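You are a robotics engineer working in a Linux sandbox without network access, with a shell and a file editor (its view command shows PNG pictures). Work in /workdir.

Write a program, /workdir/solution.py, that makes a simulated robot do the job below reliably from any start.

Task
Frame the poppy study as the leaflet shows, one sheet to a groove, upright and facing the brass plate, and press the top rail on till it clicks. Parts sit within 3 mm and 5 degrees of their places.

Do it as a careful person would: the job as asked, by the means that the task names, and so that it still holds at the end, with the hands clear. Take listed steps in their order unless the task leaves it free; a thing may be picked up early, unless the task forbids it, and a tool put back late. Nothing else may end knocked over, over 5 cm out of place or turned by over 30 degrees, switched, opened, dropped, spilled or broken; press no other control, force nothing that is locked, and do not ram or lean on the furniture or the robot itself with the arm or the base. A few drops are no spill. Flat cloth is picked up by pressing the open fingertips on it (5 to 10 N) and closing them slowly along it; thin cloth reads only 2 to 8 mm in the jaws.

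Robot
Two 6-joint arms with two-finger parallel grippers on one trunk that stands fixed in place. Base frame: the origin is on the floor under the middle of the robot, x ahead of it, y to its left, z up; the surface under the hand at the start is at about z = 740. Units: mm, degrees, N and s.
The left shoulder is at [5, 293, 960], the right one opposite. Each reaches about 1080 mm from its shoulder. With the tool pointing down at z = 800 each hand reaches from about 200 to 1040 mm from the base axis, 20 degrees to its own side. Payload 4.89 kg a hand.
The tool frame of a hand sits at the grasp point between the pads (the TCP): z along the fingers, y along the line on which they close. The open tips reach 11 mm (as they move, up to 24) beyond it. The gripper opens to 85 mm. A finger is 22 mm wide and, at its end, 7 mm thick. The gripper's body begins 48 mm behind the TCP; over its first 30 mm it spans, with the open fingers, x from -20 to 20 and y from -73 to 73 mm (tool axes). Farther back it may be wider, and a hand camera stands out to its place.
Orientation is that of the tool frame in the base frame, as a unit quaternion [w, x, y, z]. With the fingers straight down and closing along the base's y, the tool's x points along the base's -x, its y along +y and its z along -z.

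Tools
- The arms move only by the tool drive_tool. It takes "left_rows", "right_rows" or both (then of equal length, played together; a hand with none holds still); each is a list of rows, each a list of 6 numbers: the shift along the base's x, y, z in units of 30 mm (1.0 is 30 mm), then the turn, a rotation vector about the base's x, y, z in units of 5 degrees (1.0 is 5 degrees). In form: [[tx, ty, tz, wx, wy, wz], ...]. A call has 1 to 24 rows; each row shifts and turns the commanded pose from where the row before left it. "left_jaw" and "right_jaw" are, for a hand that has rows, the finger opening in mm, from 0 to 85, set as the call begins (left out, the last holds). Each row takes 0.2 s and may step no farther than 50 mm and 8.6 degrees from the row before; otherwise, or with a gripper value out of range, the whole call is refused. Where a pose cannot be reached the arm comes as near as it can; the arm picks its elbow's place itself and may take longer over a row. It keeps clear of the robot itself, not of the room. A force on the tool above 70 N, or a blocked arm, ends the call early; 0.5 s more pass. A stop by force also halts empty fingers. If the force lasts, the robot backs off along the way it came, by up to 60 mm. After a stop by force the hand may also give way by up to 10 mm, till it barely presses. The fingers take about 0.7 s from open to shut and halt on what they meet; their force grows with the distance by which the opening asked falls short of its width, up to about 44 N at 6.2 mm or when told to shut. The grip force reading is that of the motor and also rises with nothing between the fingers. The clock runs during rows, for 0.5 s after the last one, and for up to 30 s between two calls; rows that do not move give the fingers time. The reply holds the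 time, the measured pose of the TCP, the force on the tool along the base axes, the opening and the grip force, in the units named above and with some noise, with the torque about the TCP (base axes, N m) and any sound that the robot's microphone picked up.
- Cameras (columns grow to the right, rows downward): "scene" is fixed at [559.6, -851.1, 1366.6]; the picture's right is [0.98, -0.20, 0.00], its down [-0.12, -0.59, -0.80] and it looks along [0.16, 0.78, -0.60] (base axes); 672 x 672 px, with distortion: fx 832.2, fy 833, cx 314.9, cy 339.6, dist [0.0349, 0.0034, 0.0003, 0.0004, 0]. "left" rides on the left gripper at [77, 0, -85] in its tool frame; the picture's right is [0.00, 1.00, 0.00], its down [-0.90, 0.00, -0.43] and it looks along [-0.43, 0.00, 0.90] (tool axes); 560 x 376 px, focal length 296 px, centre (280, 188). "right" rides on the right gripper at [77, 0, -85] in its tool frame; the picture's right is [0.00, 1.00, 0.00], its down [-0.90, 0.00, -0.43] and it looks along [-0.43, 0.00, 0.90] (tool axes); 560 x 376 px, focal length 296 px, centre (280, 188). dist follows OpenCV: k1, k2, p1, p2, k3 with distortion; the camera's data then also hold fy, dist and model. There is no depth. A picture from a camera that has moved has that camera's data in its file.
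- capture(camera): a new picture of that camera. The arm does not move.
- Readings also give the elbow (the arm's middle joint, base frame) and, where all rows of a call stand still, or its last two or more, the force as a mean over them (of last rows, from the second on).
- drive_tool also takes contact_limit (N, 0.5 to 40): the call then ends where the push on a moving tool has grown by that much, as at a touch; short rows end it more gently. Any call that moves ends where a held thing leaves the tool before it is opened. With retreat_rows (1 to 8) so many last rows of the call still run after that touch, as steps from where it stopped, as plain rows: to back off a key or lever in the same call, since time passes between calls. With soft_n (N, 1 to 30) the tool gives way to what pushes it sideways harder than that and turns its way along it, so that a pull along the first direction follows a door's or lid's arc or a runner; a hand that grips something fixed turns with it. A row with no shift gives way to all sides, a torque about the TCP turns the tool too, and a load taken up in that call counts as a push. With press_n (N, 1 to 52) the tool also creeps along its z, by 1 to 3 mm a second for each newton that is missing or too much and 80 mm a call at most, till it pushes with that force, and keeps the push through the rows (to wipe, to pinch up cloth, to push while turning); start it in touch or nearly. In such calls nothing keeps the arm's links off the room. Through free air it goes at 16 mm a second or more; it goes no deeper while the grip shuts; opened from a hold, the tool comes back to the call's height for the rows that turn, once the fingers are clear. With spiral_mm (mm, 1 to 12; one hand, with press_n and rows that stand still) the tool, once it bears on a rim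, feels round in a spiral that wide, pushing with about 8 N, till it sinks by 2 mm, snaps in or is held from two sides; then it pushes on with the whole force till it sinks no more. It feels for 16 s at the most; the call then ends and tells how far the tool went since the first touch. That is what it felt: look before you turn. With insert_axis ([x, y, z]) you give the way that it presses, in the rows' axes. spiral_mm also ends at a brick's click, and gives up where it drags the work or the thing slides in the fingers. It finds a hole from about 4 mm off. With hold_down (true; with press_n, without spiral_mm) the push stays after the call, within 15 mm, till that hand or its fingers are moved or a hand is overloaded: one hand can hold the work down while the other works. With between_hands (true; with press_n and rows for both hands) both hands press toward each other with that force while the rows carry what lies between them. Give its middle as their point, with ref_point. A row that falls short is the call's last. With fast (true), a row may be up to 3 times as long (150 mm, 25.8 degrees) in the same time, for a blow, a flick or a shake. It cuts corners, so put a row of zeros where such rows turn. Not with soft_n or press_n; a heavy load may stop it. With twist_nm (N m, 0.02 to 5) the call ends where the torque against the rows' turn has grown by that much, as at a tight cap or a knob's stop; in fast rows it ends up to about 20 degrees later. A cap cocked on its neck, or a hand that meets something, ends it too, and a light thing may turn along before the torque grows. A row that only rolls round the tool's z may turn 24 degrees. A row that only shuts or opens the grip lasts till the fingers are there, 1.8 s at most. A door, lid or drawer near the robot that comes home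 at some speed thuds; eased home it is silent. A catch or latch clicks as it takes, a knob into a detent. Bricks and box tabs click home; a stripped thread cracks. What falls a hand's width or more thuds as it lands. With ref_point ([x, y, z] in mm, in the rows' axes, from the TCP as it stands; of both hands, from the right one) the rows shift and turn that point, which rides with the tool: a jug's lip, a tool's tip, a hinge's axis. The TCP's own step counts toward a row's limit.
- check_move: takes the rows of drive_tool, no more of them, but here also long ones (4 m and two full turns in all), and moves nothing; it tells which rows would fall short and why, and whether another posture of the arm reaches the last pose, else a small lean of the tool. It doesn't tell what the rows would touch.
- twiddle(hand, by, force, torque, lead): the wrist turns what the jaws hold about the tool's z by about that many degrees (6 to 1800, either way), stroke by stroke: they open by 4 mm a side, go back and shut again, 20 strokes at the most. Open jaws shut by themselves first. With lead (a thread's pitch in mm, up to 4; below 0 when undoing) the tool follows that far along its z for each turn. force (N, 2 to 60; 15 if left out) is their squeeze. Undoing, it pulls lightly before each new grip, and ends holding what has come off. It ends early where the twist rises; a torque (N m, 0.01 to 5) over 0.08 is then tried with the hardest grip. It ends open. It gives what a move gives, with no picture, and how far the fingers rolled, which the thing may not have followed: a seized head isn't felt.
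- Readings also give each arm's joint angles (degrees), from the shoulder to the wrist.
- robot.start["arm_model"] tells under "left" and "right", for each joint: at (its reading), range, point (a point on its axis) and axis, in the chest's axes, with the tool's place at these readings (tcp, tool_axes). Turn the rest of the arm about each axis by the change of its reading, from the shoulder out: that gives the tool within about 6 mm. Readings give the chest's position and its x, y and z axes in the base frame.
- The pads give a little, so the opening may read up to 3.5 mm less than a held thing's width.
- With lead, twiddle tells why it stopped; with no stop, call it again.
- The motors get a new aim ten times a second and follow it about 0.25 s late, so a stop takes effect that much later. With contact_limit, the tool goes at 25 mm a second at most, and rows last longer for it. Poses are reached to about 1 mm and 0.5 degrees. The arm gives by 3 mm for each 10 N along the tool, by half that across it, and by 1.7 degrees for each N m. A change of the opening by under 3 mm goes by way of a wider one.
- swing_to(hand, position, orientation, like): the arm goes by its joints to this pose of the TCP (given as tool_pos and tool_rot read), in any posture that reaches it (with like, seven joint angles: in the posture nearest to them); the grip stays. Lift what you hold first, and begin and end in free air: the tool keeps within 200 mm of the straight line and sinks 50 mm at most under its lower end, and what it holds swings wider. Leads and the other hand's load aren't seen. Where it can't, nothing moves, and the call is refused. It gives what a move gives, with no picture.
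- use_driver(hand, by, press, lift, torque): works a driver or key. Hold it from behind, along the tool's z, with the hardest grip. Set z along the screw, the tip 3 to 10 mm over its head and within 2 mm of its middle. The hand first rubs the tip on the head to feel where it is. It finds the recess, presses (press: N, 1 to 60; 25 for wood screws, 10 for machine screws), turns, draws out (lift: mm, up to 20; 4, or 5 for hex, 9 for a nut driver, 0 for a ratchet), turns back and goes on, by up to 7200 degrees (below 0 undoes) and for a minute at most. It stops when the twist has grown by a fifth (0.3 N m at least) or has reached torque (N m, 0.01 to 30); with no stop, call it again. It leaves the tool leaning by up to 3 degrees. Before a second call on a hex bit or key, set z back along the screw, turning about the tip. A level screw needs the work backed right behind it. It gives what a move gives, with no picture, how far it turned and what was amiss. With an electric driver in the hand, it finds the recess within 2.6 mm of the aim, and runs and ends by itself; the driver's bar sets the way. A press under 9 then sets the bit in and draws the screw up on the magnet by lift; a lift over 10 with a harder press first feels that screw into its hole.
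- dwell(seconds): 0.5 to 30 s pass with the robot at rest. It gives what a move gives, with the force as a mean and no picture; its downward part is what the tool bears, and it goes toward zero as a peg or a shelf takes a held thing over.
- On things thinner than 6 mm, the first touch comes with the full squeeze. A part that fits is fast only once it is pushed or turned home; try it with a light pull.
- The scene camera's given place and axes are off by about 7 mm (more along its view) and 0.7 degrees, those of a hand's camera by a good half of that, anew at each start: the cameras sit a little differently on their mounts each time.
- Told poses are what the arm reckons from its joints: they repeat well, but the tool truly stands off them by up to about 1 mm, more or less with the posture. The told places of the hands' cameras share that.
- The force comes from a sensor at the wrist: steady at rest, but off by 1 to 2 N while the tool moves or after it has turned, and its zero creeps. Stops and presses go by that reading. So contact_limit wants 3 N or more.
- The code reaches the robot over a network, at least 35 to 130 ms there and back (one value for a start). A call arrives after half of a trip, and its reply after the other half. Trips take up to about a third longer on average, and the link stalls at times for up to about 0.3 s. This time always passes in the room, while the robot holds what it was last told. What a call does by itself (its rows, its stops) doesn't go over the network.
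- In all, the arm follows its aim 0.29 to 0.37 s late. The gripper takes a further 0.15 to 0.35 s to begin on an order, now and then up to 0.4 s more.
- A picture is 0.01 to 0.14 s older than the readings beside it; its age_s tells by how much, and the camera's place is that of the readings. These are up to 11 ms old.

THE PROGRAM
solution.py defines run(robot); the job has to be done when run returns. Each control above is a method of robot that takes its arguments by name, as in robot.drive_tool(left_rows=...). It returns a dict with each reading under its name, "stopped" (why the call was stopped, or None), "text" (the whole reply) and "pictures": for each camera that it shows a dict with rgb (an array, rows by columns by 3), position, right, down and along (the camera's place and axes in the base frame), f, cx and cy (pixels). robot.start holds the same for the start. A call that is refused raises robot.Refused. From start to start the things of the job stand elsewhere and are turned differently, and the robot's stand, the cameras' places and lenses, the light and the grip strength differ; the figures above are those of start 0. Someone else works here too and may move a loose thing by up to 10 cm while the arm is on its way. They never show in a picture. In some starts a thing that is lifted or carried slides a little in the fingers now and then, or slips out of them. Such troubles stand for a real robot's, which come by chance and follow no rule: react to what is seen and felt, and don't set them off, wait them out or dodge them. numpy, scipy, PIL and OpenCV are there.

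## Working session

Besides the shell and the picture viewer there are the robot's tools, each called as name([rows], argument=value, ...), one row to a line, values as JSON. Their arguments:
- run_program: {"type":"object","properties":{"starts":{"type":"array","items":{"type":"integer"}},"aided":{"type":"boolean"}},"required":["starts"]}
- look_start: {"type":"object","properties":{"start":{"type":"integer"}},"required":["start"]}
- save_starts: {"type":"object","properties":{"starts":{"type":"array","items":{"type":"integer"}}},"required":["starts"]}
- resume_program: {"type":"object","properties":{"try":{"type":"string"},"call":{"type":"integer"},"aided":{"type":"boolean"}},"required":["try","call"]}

Start 0 reads:
time_s: 0.0
left_tool_pos: [557.4, 59.2, 1026.6]
left_tool_rot: [-0.001, -0.001, 1.0, -0.001]
left_wrist_force: [0.0, 0.0, 0.0]
left_ft_torque: [0.0, 0.0, 0.0]
left_finger_gap: 85.1
left_finger_force: 0.0
left_joint angles: [23.3, 16.5, 0.0, 88.1, 104.5, 89.9, 23.4]
left_elbow: [167.9, 366.0, 1367.0]
right_tool_pos: [555.7, -418.6, 1060.9]
right_tool_rot: [0.0, 0.0, 1.0, 0.0]
right_wrist_force: [0.0, 0.0, 0.0]
right_ft_torque: [0.0, 0.0, 0.0]
right_finger_gap: 85.1
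right_finger_force: 0.0
right_joint angles: [-15.5, -0.8, 0.0, 102.9, 102.1, 90.0, -15.5]
right_elbow: [55.9, -412.0, 1385.1]
chest position: [0.1, 0.2, 960.0]
chest axes: [[1.0, 0.0004, 0.0], [-0.0004, 1.0, 0.0], [0.0, 0.0, 1.0]]
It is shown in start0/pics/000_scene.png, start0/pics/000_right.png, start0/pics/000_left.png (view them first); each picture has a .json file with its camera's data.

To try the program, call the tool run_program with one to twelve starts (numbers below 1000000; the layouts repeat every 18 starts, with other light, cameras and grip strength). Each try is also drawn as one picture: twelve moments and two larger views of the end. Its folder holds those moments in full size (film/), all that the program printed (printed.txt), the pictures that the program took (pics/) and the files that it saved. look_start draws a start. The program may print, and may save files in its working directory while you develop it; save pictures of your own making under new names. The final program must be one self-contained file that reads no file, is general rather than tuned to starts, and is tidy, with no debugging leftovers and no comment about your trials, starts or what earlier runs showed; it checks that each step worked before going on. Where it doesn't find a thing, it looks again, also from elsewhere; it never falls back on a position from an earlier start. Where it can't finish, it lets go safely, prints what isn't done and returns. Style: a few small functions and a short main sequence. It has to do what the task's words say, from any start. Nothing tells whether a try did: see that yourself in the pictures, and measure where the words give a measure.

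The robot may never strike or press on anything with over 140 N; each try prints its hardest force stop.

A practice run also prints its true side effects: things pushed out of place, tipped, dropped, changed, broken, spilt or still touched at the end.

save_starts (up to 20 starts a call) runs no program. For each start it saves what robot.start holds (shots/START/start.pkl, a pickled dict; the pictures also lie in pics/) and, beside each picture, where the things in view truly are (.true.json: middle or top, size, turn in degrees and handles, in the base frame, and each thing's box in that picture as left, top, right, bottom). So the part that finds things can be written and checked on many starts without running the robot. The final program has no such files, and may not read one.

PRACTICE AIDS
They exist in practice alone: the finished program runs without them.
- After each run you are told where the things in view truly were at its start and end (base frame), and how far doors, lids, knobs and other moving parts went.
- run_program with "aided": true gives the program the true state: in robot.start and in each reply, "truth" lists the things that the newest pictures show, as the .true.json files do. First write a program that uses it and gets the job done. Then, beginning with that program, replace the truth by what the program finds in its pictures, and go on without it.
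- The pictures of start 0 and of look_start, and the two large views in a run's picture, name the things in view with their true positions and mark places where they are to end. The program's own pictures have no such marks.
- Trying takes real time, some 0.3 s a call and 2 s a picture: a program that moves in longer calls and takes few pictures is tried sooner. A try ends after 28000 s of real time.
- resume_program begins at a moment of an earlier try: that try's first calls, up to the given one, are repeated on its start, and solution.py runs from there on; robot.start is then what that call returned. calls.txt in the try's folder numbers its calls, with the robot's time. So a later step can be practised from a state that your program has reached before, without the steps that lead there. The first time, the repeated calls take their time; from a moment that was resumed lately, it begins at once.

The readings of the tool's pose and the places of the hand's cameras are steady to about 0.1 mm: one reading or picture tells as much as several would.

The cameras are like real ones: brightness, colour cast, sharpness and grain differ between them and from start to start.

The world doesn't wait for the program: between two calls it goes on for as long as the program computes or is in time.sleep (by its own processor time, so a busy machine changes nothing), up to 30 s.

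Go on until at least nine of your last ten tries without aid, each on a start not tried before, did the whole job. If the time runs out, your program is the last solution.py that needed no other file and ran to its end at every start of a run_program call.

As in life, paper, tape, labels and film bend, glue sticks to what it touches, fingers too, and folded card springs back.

```bash
cd /workdir; ls -laR . | head -50; cat start0/pics/*.json; nproc; free -g
```

```text
.:
total 16
drwxr-xr-x  4 agent agent 4096 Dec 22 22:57 .
drwxr-xr-x 22 root  root  4096 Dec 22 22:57 ..
drwxr-xr-x  2 agent agent 4096 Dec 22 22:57 pics
drwxr-xr-x  3 agent agent 4096 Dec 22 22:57 start0

./pics:
total 8
drwxr-xr-x 2 agent agent 4096 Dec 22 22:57 .
drwxr-xr-x 4 agent agent 4096 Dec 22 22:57 ..

./start0:
total 12
drwxr-xr-x 3 agent agent 4096 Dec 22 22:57 .
drwxr-xr-x 4 agent agent 4096 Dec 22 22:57 ..
drwxr-xr-x 2 agent agent 4096 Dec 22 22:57 pics

./start0/pics:
total 1056
drwxr-xr-x 2 agent agent   4096 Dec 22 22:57 .
drwxr-xr-x 3 agent agent   4096 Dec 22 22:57 ..
-rw-r--r-- 1 agent agent    192 Jan  1  1970 000_left.json
-rw-r--r-- 1 agent agent 256569 Jan  1  1970 000_left.png
-rw-r--r-- 1 agent agent    195 Jan  1  1970 000_right.json
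-rw-r--r-- 1 agent agent 244463 Jan  1  1970 000_right.png
-rw-r--r-- 1 agent agent    274 Jan  1  1970 000_scene.json
-rw-r--r-- 1 agent agent 555727 Jan  1  1970 000_scene.png
{"position": [480.6, 59.4, 1110.7], "right": [-0.0013, 1.0, 0.0009], "down": [0.9034, 0.0009, 0.4288], "along": [0.4288, 0.0014, -0.9034], "f": 296.4, "cx": 280.0, "cy": 188.0, "age_s": 0.116}{"position": [479.4, -418.3, 1145.5], "right": [-0.0002, 1.0, 0.0019], "down": [0.9026, -0.0005, 0.4305], "along": [0.4305, 0.0018, -0.9026], "f": 296.4, "cx": 280.0, "cy": 188.0, "age_s": 0.088}{"position": [559.6, -851.1, 1366.6], "right": [0.9789, -0.2043, 0.0], "down": [-0.1225, -0.5872, -0.8001], "along": [0.1634, 0.7832, -0.5999], "f": 832.2, "cx": 314.9, "cy": 339.6, "fy": 833.0, "dist": [0.0349, 0.0034, 0.0003, 0.0004, 0], "model": "radial", "age_s": 0.099}2
               total        used        free      shared  buff/cache   available
Mem:               3           0           3           0           0           3
Swap:              0           0           0
```

View /workdir/start0/pics/000_scene.png

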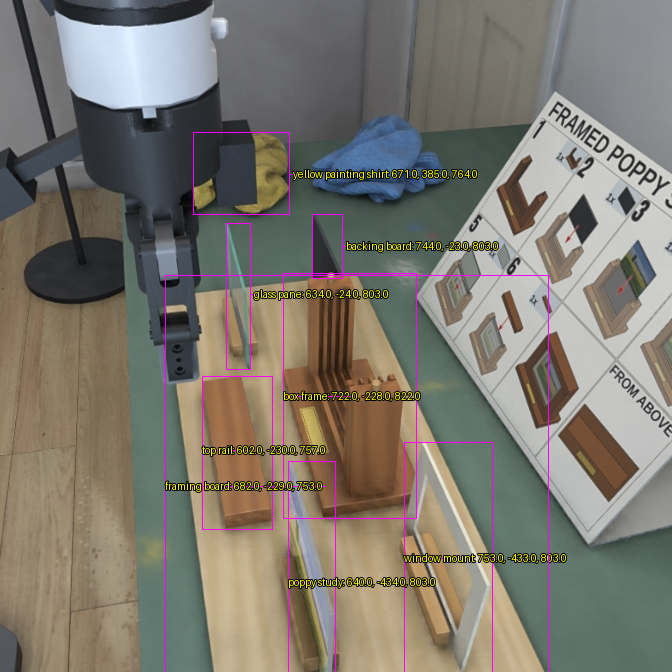

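View /workdir/start0/pics/000_right.png

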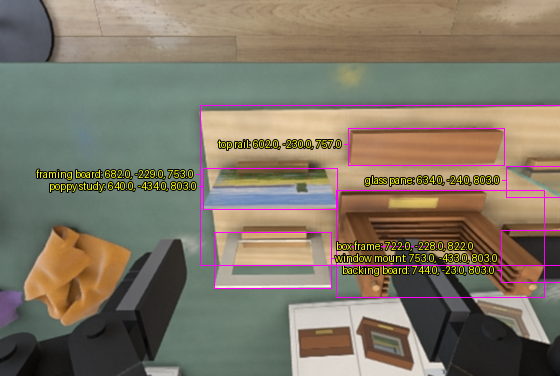

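View /workdir/start0/pics/000_left.png

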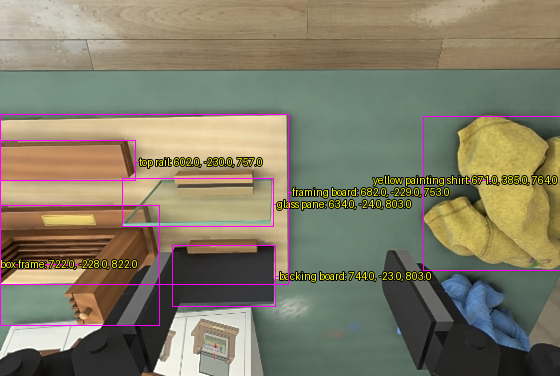

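save_starts(starts=[0,1,2,3,4,5,6,7,8,9,10,11,12,13,14,15,16,17])

```text
shots/0: start.pkl, pics/000_scene.true.json, pics/000_right.true.json, pics/000_left.true.json
shots/1: start.pkl, pics/000_scene.true.json, pics/000_right.true.json, pics/000_left.true.json
shots/2: start.pkl, pics/000_scene.true.json, pics/000_right.true.json, pics/000_left.true.json
shots/3: start.pkl, pics/000_scene.true.json, pics/000_right.true.json, pics/000_left.true.json
shots/4: start.pkl, pics/000_scene.true.json, pics/000_right.true.json, pics/000_left.true.json
shots/5: start.pkl, pics/000_scene.true.json, pics/000_right.true.json, pics/000_left.true.json
shots/6: start.pkl, pics/000_scene.true.json, pics/000_right.true.json, pics/000_left.true.json
shots/7: start.pkl, pics/000_scene.true.json, pics/000_right.true.json, pics/000_left.true.json
shots/8: start.pkl, pics/000_scene.true.json, pics/000_right.true.json, pics/000_left.true.json
shots/9: start.pkl, pics/000_scene.true.json, pics/000_right.true.json, pics/000_left.true.json
shots/10: start.pkl, pics/000_scene.true.json, pics/000_right.true.json, pics/000_left.true.json
shots/11: start.pkl, pics/000_scene.true.json, pics/000_right.true.json, pics/000_left.true.json
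shots/12: start.pkl, pics/000_scene.true.json, pics/000_right.true.json, pics/000_left.true.json
shots/13: start.pkl, pics/000_scene.true.json, pics/000_right.true.json, pics/000_left.true.json
shots/14: start.pkl, pics/000_scene.true.json, pics/000_right.true.json, pics/000_left.true.json
shots/15: start.pkl, pics/000_scene.true.json, pics/000_right.true.json, pics/000_left.true.json
shots/16: start.pkl, pics/000_scene.true.json, pics/000_right.true.json, pics/000_left.true.json
shots/17: start.pkl, pics/000_scene.true.json, pics/000_right.true.json, pics/000_left.true.json
```

```bash
cd /workdir; ls -la shots/0 shots/0/pics; cat shots/0/pics/000_scene.true.json; echo; python3 -c "
import pickle
s=pickle.load(open('shots/0/start.pkl','rb'))
for k,v in s.items():
    if k=='pictures':
        for c,p in v.items(): print(c,{a:(b if a!='rgb' else b.shape) for a,b in p.items()})
    else: print(k,v)
"; python3 -V; python3 -c "import cv2,scipy,numpy;print(cv2.__version__,scipy.__version__,numpy.__version__)"; pip list 2>/dev/null
```

```text
shots/0:
total 2576
drwxr-xr-x  3 agent agent    4096 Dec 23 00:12 .
drwxr-xr-x 20 agent agent    4096 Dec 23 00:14 ..
drwxr-xr-x  2 agent agent    4096 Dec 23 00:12 pics
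-rw-r--r--  1 agent agent 2622895 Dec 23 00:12 start.pkl

shots/0/pics:
total 1084
drwxr-xr-x 2 agent agent   4096 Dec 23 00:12 .
drwxr-xr-x 3 agent agent   4096 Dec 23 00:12 ..
-rw-r--r-- 1 agent agent    192 Jan  1  1970 000_left.json
-rw-r--r-- 1 agent agent 260482 Jan  1  1970 000_left.png
-rw-r--r-- 1 agent agent   1544 Jan  1  1970 000_left.true.json
-rw-r--r-- 1 agent agent    195 Jan  1  1970 000_right.json
-rw-r--r-- 1 agent agent 247199 Jan  1  1970 000_right.png
-rw-r--r-- 1 agent agent   1579 Jan  1  1970 000_right.true.json
-rw-r--r-- 1 agent agent    274 Jan  1  1970 000_scene.json
-rw-r--r-- 1 agent agent 563248 Jan  1  1970 000_scene.png
-rw-r--r-- 1 agent agent   1608 Jan  1  1970 000_scene.true.json
{"time_s": 0.0, "things": [{"name": "box frame", "centre": [722.0, -228.0, 822.0], "size": [210.0, 100.0, 148.0], "yaw": -89.0, "tilt": 0, "foot_top_z": [748.0, 896.0], "box": [283, 273, 416, 518]}, {"name": "glass pane", "centre": [634.0, -24.0, 803.0], "size": [150.0, 3.0, 110.0], "yaw": -89.0, "tilt": 0, "foot_top_z": [748.0, 858.0], "box": [226, 223, 250, 369]}, {"name": "window mount", "centre": [753.0, -433.0, 803.0], "size": [150.0, 3.0, 110.0], "yaw": -89.0, "tilt": 4, "foot_top_z": [748.0, 858.0], "box": [404, 442, 492, 672]}, {"name": "poppy study", "centre": [640.0, -434.0, 803.0], "size": [150.0, 4.0, 110.0], "yaw": -89.0, "tilt": 0, "foot_top_z": [748.0, 858.0], "box": [288, 461, 335, 699]}, {"name": "backing board", "centre": [744.0, -23.0, 803.0], "size": [150.0, 4.0, 110.0], "yaw": -89.0, "tilt": 0, "foot_top_z": [748.0, 858.0], "box": [312, 214, 342, 278]}, {"name": "top rail", "centre": [602.0, -230.0, 757.0], "size": [196.0, 44.0, 19.0], "yaw": -89.0, "tilt": 0, "foot_top_z": [748.0, 767.0], "box": [202, 376, 272, 529]}, {"name": "framing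 board", "centre": [682.0, -229.0, 753.0], "size": [600.0, 260.0, 26.0], "yaw": -89.0, "tilt": 0, "foot_top_z": [740.0, 766.0], "box": [165, 275, 548, 701]}, {"name": "yellow painting shirt", "centre": [671.0, 385.0, 764.0], "corners": [[557.0, 304.0, 742.0], [703.0, 273.0, 745.0], [765.0, 464.0, 747.0], [567.0, 457.0, 749.0]], "top_z": 810.0, "own_corners": [[647.0, 412.0, 741.0], [634.0, 364.0, 742.0], [696.0, 294.0, 741.0], [576.0, 463.0, 743.0]], "lies_open": 0.25, "neck": [674.0, 426.0, 741.0], "box": [193, 132, 289, 214]}]}
stopped None
text time_s: 0.0
left_tool_pos: [557.4, 59.2, 1026.6]
left_tool_rot: [-0.001, -0.001, 1.0, -0.001]
left_wrist_force: [0.0, 0.0, 0.0]
left_ft_torque: [0.0, 0.0, 0.0]
left_finger_gap: 85.1
left_finger_force: 0.0
left_joint angles: [23.3, 16.5, 0.0, 88.1, 104.5, 89.9, 23.4]
left_elbow: [167.9, 366.0, 1367.0]
right_tool_pos: [555.7, -418.6, 1060.9]
right_tool_rot: [0.0, 0.0, 1.0, 0.0]
right_wrist_force: [0.0, 0.0, 0.0]
right_ft_torque: [0.0, 0.0, 0.0]
right_finger_gap: 85.1
right_finger_force: 0.0
right_joint angles: [-15.5, -0.8, 0.0, 102.9, 102.1, 90.0, -15.5]
right_elbow: [55.9, -412.0, 1385.1]
chest position: [0.1, 0.2, 960.0]
chest axes: [[1.0, 0.0004, 0.0], [-0.0004, 1.0, 0.0], [0.0, 0.0, 1.0]]
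time_s 0.0
left_tool_pos [557.4, 59.2, 1026.6]
left_tool_rot [-0.001, -0.001, 1.0, -0.001]
left_wrist_force [0.0, 0.0, 0.0]
left_ft_torque [0.0, 0.0, 0.0]
left_finger_gap 85.1
left_finger_force 0.0
left_joint angles [23.3, 16.5, 0.0, 88.1, 104.5, 89.9, 23.4]
left_elbow [167.9, 366.0, 1367.0]
right_tool_pos [555.7, -418.6, 1060.9]
right_tool_rot [0.0, 0.0, 1.0, 0.0]
right_wrist_force [0.0, 0.0, 0.0]
right_ft_torque [0.0, 0.0, 0.0]
right_finger_gap 85.1
right_finger_force 0.0
right_joint angles [-15.5, -0.8, 0.0, 102.9, 102.1, 90.0, -15.5]
right_elbow [55.9, -412.0, 1385.1]
chest position [0.1, 0.2, 960.0]
chest axes [[1.0, 0.0004, 0.0], [-0.0004, 1.0, 0.0], [0.0, 0.0, 1.0]]
scene {'position': array([ 559.6, -851.1, 1366.6]), 'right': array([ 0.9789, -0.2043,  0.    ]), 'down': array([-0.1225, -0.5872, -0.8001]), 'along': array([ 0.1634,  0.7832, -0.5999]), 'f': 832.2, 'cx': 314.9, 'cy': 339.6, 'fy': 833.0, 'dist': array([0.0349, 0.0034, 0.0003, 0.0004, 0.    ]), 'model': 'radial', 'age_s': 0.099, 'rgb': (672, 672, 3)}
right {'position': array([ 479.4, -418.3, 1145.5]), 'right': array([-2.0e-04,  1.0e+00,  1.9e-03]), 'down': array([ 9.026e-01, -5.000e-04,  4.305e-01]), 'along': array([ 0.4305,  0.0018, -0.9026]), 'f': 296.4, 'cx': 280.0, 'cy': 188.0, 'age_s': 0.088, 'rgb': (376, 560, 3)}
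left {'position': array([ 480.6,   59.4, 1110.7]), 'right': array([-1.3e-03,  1.0e+00,  9.0e-04]), 'down': array([9.034e-01, 9.000e-04, 4.288e-01]), 'along': array([ 0.4288,  0.0014, -0.9034]), 'f': 296.4, 'cx': 280.0, 'cy': 188.0, 'age_s': 0.116, 'rgb': (376, 560, 3)}
arm_model {'left': {'at': [23.32, 16.52, 0.0, 88.07, 104.49, 89.9, 23.39], 'range': [[-170.0, 170.0], [-95.0, 112.0], [0.0, 0.0], [2.0, 164.0], [-66.0, 273.0], [-170.0, 170.0], [-175.0, 175.0]], 'point': [[60.0, 420.0, 0.0], [5.4, 293.3, 0.0], [5.4, 293.3, 0.0], [168.2, 365.7, 407.5], [516.6, 215.5, 308.8], [466.3, 98.9, 308.8], [557.9, 59.2, 208.6]], 'axis': [[0.0, 0.0, -1.0], [0.3959, 0.9183, 0.0], [0.0, 0.0, 0.0], [0.3959, 0.9183, 0.0], [-0.3959, -0.9183, 0.0], [0.9183, -0.3959, -0.0017], [0.0022, 0.0009, 1.0]], 'slides': [False, False, False, False, False, False, False], 'tcp': [557.6, 59.1, 66.5], 'tool_axes': [[-1.0, -0.0011, 0.0022], [-0.0011, 1.0, -0.0009], [-0.0022, -0.0009, -1.0]]}, 'right': {'at': [-15.54, -0.84, 0.0, 102.9, 102.07, 89.99, -15.55], 'range': [[-170.0, 170.0], [-95.0, 112.0], [0.0, 0.0], [2.0, 164.0], [-66.0, 273.0], [-170.0, 170.0], [-175.0, 175.0]], 'point': [[60.0, -420.0, 0.0], [97.0, -287.0, 0.0], [97.0, -287.0, 0.0], [55.9, -411.6, 425.0], [425.2, -514.3, 343.0], [459.2, -391.9, 343.0], [555.6, -418.7, 243.0]], 'axis': [[0.0, 0.0, 1.0], [0.2679, 0.9634, 0.0], [0.0, 0.0, 0.0], [0.2679, 0.9634, 0.0], [-0.2679, -0.9634, 0.0], [-0.9634, 0.2679, -0.0001], [0.0001, 0.0001, -1.0]], 'slides': [False, False, False, False, False, False, False], 'tcp': [555.6, -418.7, 101.0], 'tool_axes': [[-1.0, -0.0001, -0.0001], [-0.0001, 1.0, 0.0001], [0.0001, 0.0001, -1.0]]}}
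Python 3.13.15
4.12.0 1.16.1 2.3.5
```

```bash
cd /workdir; mkdir -p v; python3 -c "
import json,glob,pickle
for i in range(18):
    T={}
    for c in ['scene','left','right']:
        for t in json.load(open(f'shots/{i}/pics/000_{c}.true.json'))['things']:
            T[t['name']]=t
    s=pickle.load(open(f'shots/{i}/start.pkl','rb'))
    print('---',i,s['left_tool_pos'],s['right_tool_pos'],s['chest position'],s['pictures']['scene']['position'], s['pictures']['left']['f'],s['pictures']['right']['f'])
    for n in sorted(T):
        t=T[n]
        print('   ',n,t.get('centre'),t.get('size'),t.get('yaw'),t.get('tilt'),t.get('foot_top_z'))
"
python3 -c "
from PIL import Image
for c in ['scene']:
  for k in range(2):
    W=Image.new('RGB',(672*3,672*3))
    for i in range(9):
        W.paste(Image.open(f'shots/{i+9*k}/pics/000_{c}.png'),(672*(i%3),672*(i//3)))
    W.save(f'v/{c}{k}.png')
"
```

```text
--- 0 [557.4, 59.2, 1026.6] [555.7, -418.6, 1060.9] [0.1, 0.2, 960.0] [ 559.6 -851.1 1366.6] 296.4 296.4
    backing board [744.0, -23.0, 803.0] [150.0, 4.0, 110.0] -89.0 0 [748.0, 858.0]
    box frame [722.0, -228.0, 822.0] [210.0, 100.0, 148.0] -89.0 0 [748.0, 896.0]
    framing board [682.0, -229.0, 753.0] [600.0, 260.0, 26.0] -89.0 0 [740.0, 766.0]
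    glass pane [634.0, -24.0, 803.0] [150.0, 3.0, 110.0] -89.0 0 [748.0, 858.0]
    poppy study [640.0, -434.0, 803.0] [150.0, 4.0, 110.0] -89.0 0 [748.0, 858.0]
    top rail [602.0, -230.0, 757.0] [196.0, 44.0, 19.0] -89.0 0 [748.0, 767.0]
    window mount [753.0, -433.0, 803.0] [150.0, 3.0, 110.0] -89.0 4 [748.0, 858.0]
    yellow painting shirt [671.0, 385.0, 764.0] None None None None
--- 1 [471.4, 54.2, 1110.2] [644.8, -456.2, 1118.9] [0.1, 0.0, 960.0] [ 212.  -695.6 1381.2] 296.4 296.4
    backing board [730.0, 10.0, 803.0] [150.0, 4.0, 110.0] -85.0 0 [748.0, 858.0]
    box frame [724.0, -197.0, 822.0] [210.0, 100.0, 148.0] -85.0 0 [748.0, 896.0]
    glass pane [620.0, -1.0, 803.0] [150.0, 3.0, 110.0] -85.0 0 [748.0, 858.0]
    poppy study [659.0, -409.0, 803.0] [150.0, 4.0, 110.0] -85.0 0 [748.0, 858.0]
    top rail [541.0, -205.0, 755.0] [196.0, 44.0, 19.0] 92.0 12 [740.0, 770.0]
    window mount [772.0, -398.0, 803.0] [150.0, 3.0, 110.0] -85.0 4 [748.0, 858.0]
--- 2 [559.9, -26.3, 1070.7] [579.9, -533.5, 1036.3] [0.2, 0.1, 959.9] [  449.9 -1162.5  1676.2] 296.4 296.4
    backing board [796.0, -104.0, 803.0] [150.0, 4.0, 110.0] -91.0 0 [748.0, 858.0]
    box frame [767.0, -309.0, 822.0] [210.0, 100.0, 148.0] -91.0 0 [748.0, 896.0]
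    framing board [727.0, -308.0, 753.0] [600.0, 260.0, 26.0] -91.0 0 [740.0, 766.0]
    glass pane [686.0, -103.0, 803.0] [150.0, 3.0, 110.0] -91.0 0 [748.0, 858.0]
    poppy study [679.0, -513.0, 803.0] [150.0, 4.0, 110.0] -91.0 0 [748.0, 858.0]
    top rail [624.0, -83.0, 757.0] [196.0, 44.0, 19.0] 79.0 0 [748.0, 767.0]
    window mount [793.0, -514.0, 803.0] [150.0, 3.0, 110.0] -91.0 4 [748.0, 858.0]
--- 3 [554.4, 86.5, 1033.7] [479.0, -353.4, 1021.1] [-0.0, 0.0, 959.9] [ 455.4 -778.9 1519.3] 296.4 296.4
    backing board [747.0, -45.0, 803.0] [150.0, 4.0, 110.0] -90.0 0 [748.0, 858.0]
    box frame [722.0, -250.0, 822.0] [210.0, 100.0, 148.0] -90.0 0 [748.0, 896.0]
    framing board [682.0, -250.0, 753.0] [600.0, 260.0, 26.0] -90.0 0 [740.0, 766.0]
    glass pane [637.0, -45.0, 803.0] [150.0, 3.0, 110.0] -90.0 0 [748.0, 858.0]
    poppy study [637.0, -455.0, 803.0] [150.0, 4.0, 110.0] -90.0 0 [748.0, 858.0]
    top rail [585.0, -265.0, 757.0] [196.0, 44.0, 19.0] -61.0 0 [748.0, 767.0]
    window mount [751.0, -455.0, 803.0] [150.0, 3.0, 110.0] -90.0 4 [748.0, 858.0]
    yellow painting shirt [671.0, 385.0, 764.0] None None None None
--- 4 [559.7, -29.5, 1049.4] [520.6, -452.9, 1093.3] [-0.2, -0.1, 960.0] [ 495.3 -849.6 1391.8] 296.4 296.4
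    backing board [745.0, -70.0, 803.0] [150.0, 4.0, 110.0] -88.0 0 [748.0, 858.0]
    box frame [727.0, -276.0, 822.0] [210.0, 100.0, 148.0] -88.0 0 [748.0, 896.0]
    framing board [687.0, -277.0, 753.0] [600.0, 260.0, 26.0] -88.0 0 [740.0, 766.0]
    glass pane [635.0, -74.0, 803.0] [150.0, 3.0, 110.0] -88.0 0 [748.0, 858.0]
    poppy study [649.0, -484.0, 803.0] [150.0, 4.0, 110.0] -88.0 0 [748.0, 858.0]
    top rail [607.0, -280.0, 757.0] [196.0, 44.0, 19.0] -88.0 0 [748.0, 767.0]
    window mount [762.0, -480.0, 803.0] [150.0, 3.0, 110.0] -88.0 4 [748.0, 858.0]
--- 5 [550.4, 106.2, 1049.8] [507.2, -405.3, 1044.1] [0.1, -0.0, 959.8] [ 573.8 -871.1 1389. ] 296.4 296.4
    backing board [757.0, -5.0, 803.0] [150.0, 4.0, 110.0] -91.0 0 [748.0, 858.0]
    box frame [704.0, -253.0, 822.0] [210.0, 100.0, 148.0] 165.0 0 [748.0, 896.0]
    framing board [687.0, -209.0, 753.0] [600.0, 260.0, 26.0] -91.0 0 [740.0, 766.0]
    glass pane [647.0, -3.0, 803.0] [150.0, 3.0, 110.0] -91.0 0 [748.0, 858.0]
    poppy study [637.0, -413.0, 803.0] [150.0, 4.0, 110.0] -91.0 0 [748.0, 858.0]
    top rail [607.0, -45.0, 757.0] [196.0, 44.0, 19.0] 88.0 0 [748.0, 767.0]
    window mount [750.0, -415.0, 803.0] [150.0, 3.0, 110.0] -91.0 4 [748.0, 858.0]
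--- 6 [474.2, 10.9, 1114.7] [524.5, -379.2, 1110.0] [0.1, -0.0, 960.1] [ 474.5 -757.5 1518.5] 296.4 296.4
    backing board [739.0, -29.0, 803.0] [150.0, 4.0, 110.0] -88.0 0 [748.0, 858.0]
    box frame [721.0, -234.0, 822.0] [210.0, 100.0, 148.0] -88.0 0 [748.0, 896.0]
    framing board [681.0, -236.0, 753.0] [600.0, 260.0, 26.0] -88.0 0 [740.0, 766.0]
    glass pane [629.0, -32.0, 803.0] [150.0, 3.0, 110.0] -88.0 0 [748.0, 858.0]
    poppy study [642.0, -442.0, 803.0] [150.0, 4.0, 110.0] -88.0 0 [748.0, 858.0]
    top rail [552.0, -164.0, 757.0] [196.0, 44.0, 19.0] -102.0 0 [748.0, 767.0]
    window mount [756.0, -438.0, 803.0] [150.0, 3.0, 110.0] -88.0 4 [748.0, 858.0]
--- 7 [551.6, 100.0, 1096.3] [502.0, -500.1, 1031.5] [0.1, 0.0, 960.1] [ 604.8  305.4 1582.4] 296.4 296.4
    backing board [797.0, -45.0, 803.0] [150.0, 4.0, 110.0] -90.0 0 [748.0, 858.0]
    box frame [772.0, -250.0, 822.0] [210.0, 100.0, 148.0] -90.0 0 [748.0, 896.0]
    framing board [732.0, -250.0, 753.0] [600.0, 260.0, 26.0] -90.0 0 [740.0, 766.0]
    glass pane [687.0, -45.0, 803.0] [150.0, 3.0, 110.0] -90.0 0 [748.0, 858.0]
    poppy study [687.0, -455.0, 803.0] [150.0, 4.0, 110.0] -90.0 0 [748.0, 858.0]
    top rail [612.0, -182.0, 757.0] [196.0, 44.0, 19.0] -70.0 0 [748.0, 767.0]
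    window mount [801.0, -455.0, 803.0] [150.0, 3.0, 110.0] -90.0 4 [748.0, 858.0]
--- 8 [474.6, -5.4, 1109.8] [446.7, -507.2, 1097.5] [0.1, -0.1, 960.1] [ 573.   467.9 1856.3] 296.4 296.4
    backing board [748.0, -102.0, 803.0] [150.0, 4.0, 110.0] -90.0 0 [748.0, 858.0]
    box frame [724.0, -307.0, 822.0] [210.0, 100.0, 148.0] -90.0 0 [748.0, 896.0]
    glass pane [638.0, -103.0, 803.0] [150.0, 3.0, 110.0] -90.0 0 [748.0, 858.0]
    poppy study [641.0, -513.0, 803.0] [150.0, 4.0, 110.0] -90.0 0 [748.0, 858.0]
    top rail [563.0, -326.0, 757.0] [196.0, 44.0, 19.0] -78.0 0 [748.0, 767.0]
    window mount [755.0, -512.0, 803.0] [150.0, 3.0, 110.0] -90.0 4 [748.0, 858.0]
--- 9 [558.9, 44.2, 1075.5] [512.5, -478.0, 1088.8] [-0.1, 0.1, 960.0] [ 464.9 -250.9 1700.5] 296.4 296.4
    backing board [758.0, -51.0, 803.0] [150.0, 4.0, 110.0] -90.0 0 [748.0, 858.0]
    box frame [797.0, -268.0, 822.0] [210.0, 100.0, 148.0] 90.0 0 [748.0, 896.0]
    framing board [693.0, -256.0, 753.0] [600.0, 260.0, 26.0] -90.0 0 [740.0, 766.0]
    glass pane [648.0, -51.0, 803.0] [150.0, 3.0, 110.0] -90.0 0 [748.0, 858.0]
    poppy study [649.0, -461.0, 803.0] [150.0, 4.0, 110.0] -90.0 0 [748.0, 858.0]
    top rail [579.0, -196.0, 757.0] [196.0, 44.0, 19.0] 100.0 0 [748.0, 767.0]
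    window mount [763.0, -461.0, 803.0] [150.0, 3.0, 110.0] -90.0 4 [748.0, 858.0]
--- 10 [471.6, -49.3, 1126.7] [505.0, -592.2, 1037.7] [0.1, 0.1, 959.9] [ 499.2 -937.7 1487.4] 296.4 296.4
    backing board [734.0, -124.0, 803.0] [150.0, 4.0, 110.0] -87.0 0 [748.0, 858.0]
    box frame [718.0, -330.0, 822.0] [210.0, 100.0, 148.0] -87.0 0 [748.0, 896.0]
    framing board [678.0, -332.0, 753.0] [600.0, 260.0, 26.0] -87.0 0 [740.0, 766.0]
    glass pane [624.0, -129.0, 803.0] [150.0, 3.0, 110.0] -87.0 0 [748.0, 858.0]
    poppy study [643.0, -538.0, 803.0] [150.0, 4.0, 110.0] -87.0 0 [748.0, 858.0]
    top rail [572.0, -249.0, 757.0] [196.0, 44.0, 19.0] -93.0 0 [748.0, 767.0]
    window mount [756.0, -533.0, 803.0] [150.0, 3.0, 110.0] -87.0 4 [748.0, 858.0]
--- 11 [557.9, 55.7, 1048.2] [497.9, -454.5, 1126.4] [0.1, -0.1, 960.0] [ 264.7 -812.3 1320.3] 296.4 296.4
    backing board [755.0, -67.0, 803.0] [150.0, 4.0, 110.0] -89.0 0 [748.0, 858.0]
    box frame [703.0, -281.0, 822.0] [210.0, 100.0, 148.0] -173.0 0 [748.0, 896.0]
    glass pane [645.0, -69.0, 803.0] [150.0, 3.0, 110.0] -89.0 0 [748.0, 858.0]
    poppy study [651.0, -479.0, 803.0] [150.0, 4.0, 110.0] -89.0 0 [748.0, 858.0]
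    top rail [553.0, -111.0, 756.0] [196.0, 44.0, 19.0] 93.0 15 [740.0, 771.0]
    window mount [765.0, -477.0, 803.0] [150.0, 3.0, 110.0] -89.0 4 [748.0, 858.0]
    yellow painting shirt [671.0, 335.0, 764.0] None None None None
--- 12 [468.9, 67.5, 1123.2] [467.7, -401.5, 1031.8] [0.1, 0.1, 960.0] [ 634.9  603.8 1840.3] 296.4 296.4
    backing board [792.0, -28.0, 803.0] [150.0, 4.0, 110.0] -88.0 0 [748.0, 858.0]
    box frame [774.0, -234.0, 822.0] [210.0, 100.0, 148.0] -88.0 0 [748.0, 896.0]
    framing board [734.0, -235.0, 753.0] [600.0, 260.0, 26.0] -88.0 0 [740.0, 766.0]
    glass pane [682.0, -32.0, 803.0] [150.0, 3.0, 110.0] -88.0 0 [748.0, 858.0]
    poppy study [697.0, -442.0, 803.0] [150.0, 4.0, 110.0] -88.0 0 [748.0, 858.0]
    top rail [599.0, -250.0, 757.0] [196.0, 44.0, 19.0] -74.0 9 [740.0, 773.0]
    window mount [810.0, -438.0, 803.0] [150.0, 3.0, 110.0] -88.0 4 [748.0, 858.0]
--- 13 [560.2, -14.3, 1057.8] [596.1, -433.7, 1034.8] [-0.2, -0.1, 960.0] [ 207.8 -766.8 1844.4] 296.4 296.4
    backing board [747.0, -45.0, 803.0] [150.0, 4.0, 110.0] -90.0 0 [748.0, 858.0]
    box frame [722.0, -250.0, 822.0] [210.0, 100.0, 148.0] -90.0 0 [748.0, 896.0]
    framing board [682.0, -250.0, 753.0] [600.0, 260.0, 26.0] -90.0 0 [740.0, 766.0]
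    glass pane [637.0, -45.0, 803.0] [150.0, 3.0, 110.0] -90.0 0 [748.0, 858.0]
    poppy study [637.0, -455.0, 803.0] [150.0, 4.0, 110.0] -90.0 0 [748.0, 858.0]
    top rail [557.0, -383.0, 757.0] [196.0, 44.0, 19.0] 109.0 0 [748.0, 767.0]
    window mount [751.0, -455.0, 803.0] [150.0, 3.0, 110.0] -90.0 4 [748.0, 858.0]
--- 14 [549.8, 108.0, 1098.1] [542.7, -437.3, 1020.8] [0.1, 0.1, 960.0] [ 508.4 -187.6 1726.8] 296.4 296.4
    backing board [747.0, 5.0, 803.0] [150.0, 4.0, 110.0] -90.0 0 [748.0, 858.0]
    box frame [722.0, -200.0, 822.0] [210.0, 100.0, 148.0] -90.0 0 [748.0, 896.0]
    framing board [682.0, -200.0, 753.0] [600.0, 260.0, 26.0] -90.0 0 [740.0, 766.0]
    glass pane [637.0, 5.0, 803.0] [150.0, 3.0, 110.0] -90.0 0 [748.0, 858.0]
    poppy study [637.0, -405.0, 803.0] [150.0, 4.0, 110.0] -90.0 0 [748.0, 858.0]
    top rail [574.0, -221.0, 757.0] [196.0, 44.0, 19.0] 57.0 0 [748.0, 767.0]
    window mount [751.0, -405.0, 803.0] [150.0, 3.0, 110.0] -90.0 4 [748.0, 858.0]
--- 15 [474.0, 18.2, 1101.5] [624.9, -497.6, 1032.7] [-0.1, -0.2, 959.8] [ 336.8  609.  1664. ] 296.4 296.4
    backing board [788.0, -30.0, 803.0] [150.0, 4.0, 110.0] -88.0 0 [748.0, 858.0]
    box frame [770.0, -236.0, 822.0] [210.0, 100.0, 148.0] -88.0 0 [748.0, 896.0]
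    framing board [730.0, -238.0, 753.0] [600.0, 260.0, 26.0] -88.0 0 [740.0, 766.0]
    glass pane [678.0, -35.0, 803.0] [150.0, 3.0, 110.0] -88.0 0 [748.0, 858.0]
    poppy study [693.0, -444.0, 803.0] [150.0, 4.0, 110.0] -88.0 0 [748.0, 858.0]
    top rail [630.0, -323.0, 757.0] [196.0, 44.0, 19.0] 86.0 0 [748.0, 767.0]
    window mount [806.0, -440.0, 803.0] [150.0, 3.0, 110.0] -88.0 4 [748.0, 858.0]
--- 16 [559.1, 42.0, 1049.2] [563.9, -424.6, 1038.9] [-0.0, -0.0, 960.0] [  397.3 -1140.3  1531.3] 296.4 296.4
    backing board [744.0, -29.0, 803.0] [150.0, 4.0, 110.0] -88.0 0 [748.0, 858.0]
    box frame [725.0, -235.0, 822.0] [210.0, 100.0, 148.0] -88.0 0 [748.0, 896.0]
    framing board [685.0, -236.0, 753.0] [600.0, 260.0, 26.0] -88.0 0 [740.0, 766.0]
    glass pane [634.0, -32.0, 803.0] [150.0, 3.0, 110.0] -88.0 0 [748.0, 858.0]
    poppy study [645.0, -442.0, 803.0] [150.0, 4.0, 110.0] -88.0 0 [748.0, 858.0]
    top rail [605.0, -238.0, 757.0] [196.0, 44.0, 19.0] -88.0 0 [748.0, 767.0]
    window mount [759.0, -439.0, 803.0] [150.0, 3.0, 110.0] -88.0 4 [748.0, 858.0]
--- 17 [558.7, -47.4, 1046.6] [439.1, -464.4, 1115.9] [-0.0, -0.0, 959.9] [ 485.3 -864.3 1554.9] 296.4 296.4
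    backing board [742.0, -147.0, 803.0] [150.0, 4.0, 110.0] -88.0 0 [748.0, 858.0]
    box frame [706.0, -384.0, 822.0] [210.0, 100.0, 148.0] -15.0 0 [748.0, 896.0]
    framing board [683.0, -354.0, 753.0] [600.0, 260.0, 26.0] -88.0 0 [740.0, 766.0]
    glass pane [632.0, -151.0, 803.0] [150.0, 3.0, 110.0] -88.0 0 [748.0, 858.0]
    poppy study [645.0, -561.0, 803.0] [150.0, 4.0, 110.0] -88.0 0 [748.0, 858.0]
    top rail [537.0, -436.0, 755.0] [196.0, 44.0, 19.0] 84.0 9 [740.0, 769.0]
    window mount [758.0, -557.0, 803.0] [150.0, 3.0, 110.0] -88.0 4 [748.0, 858.0]
```

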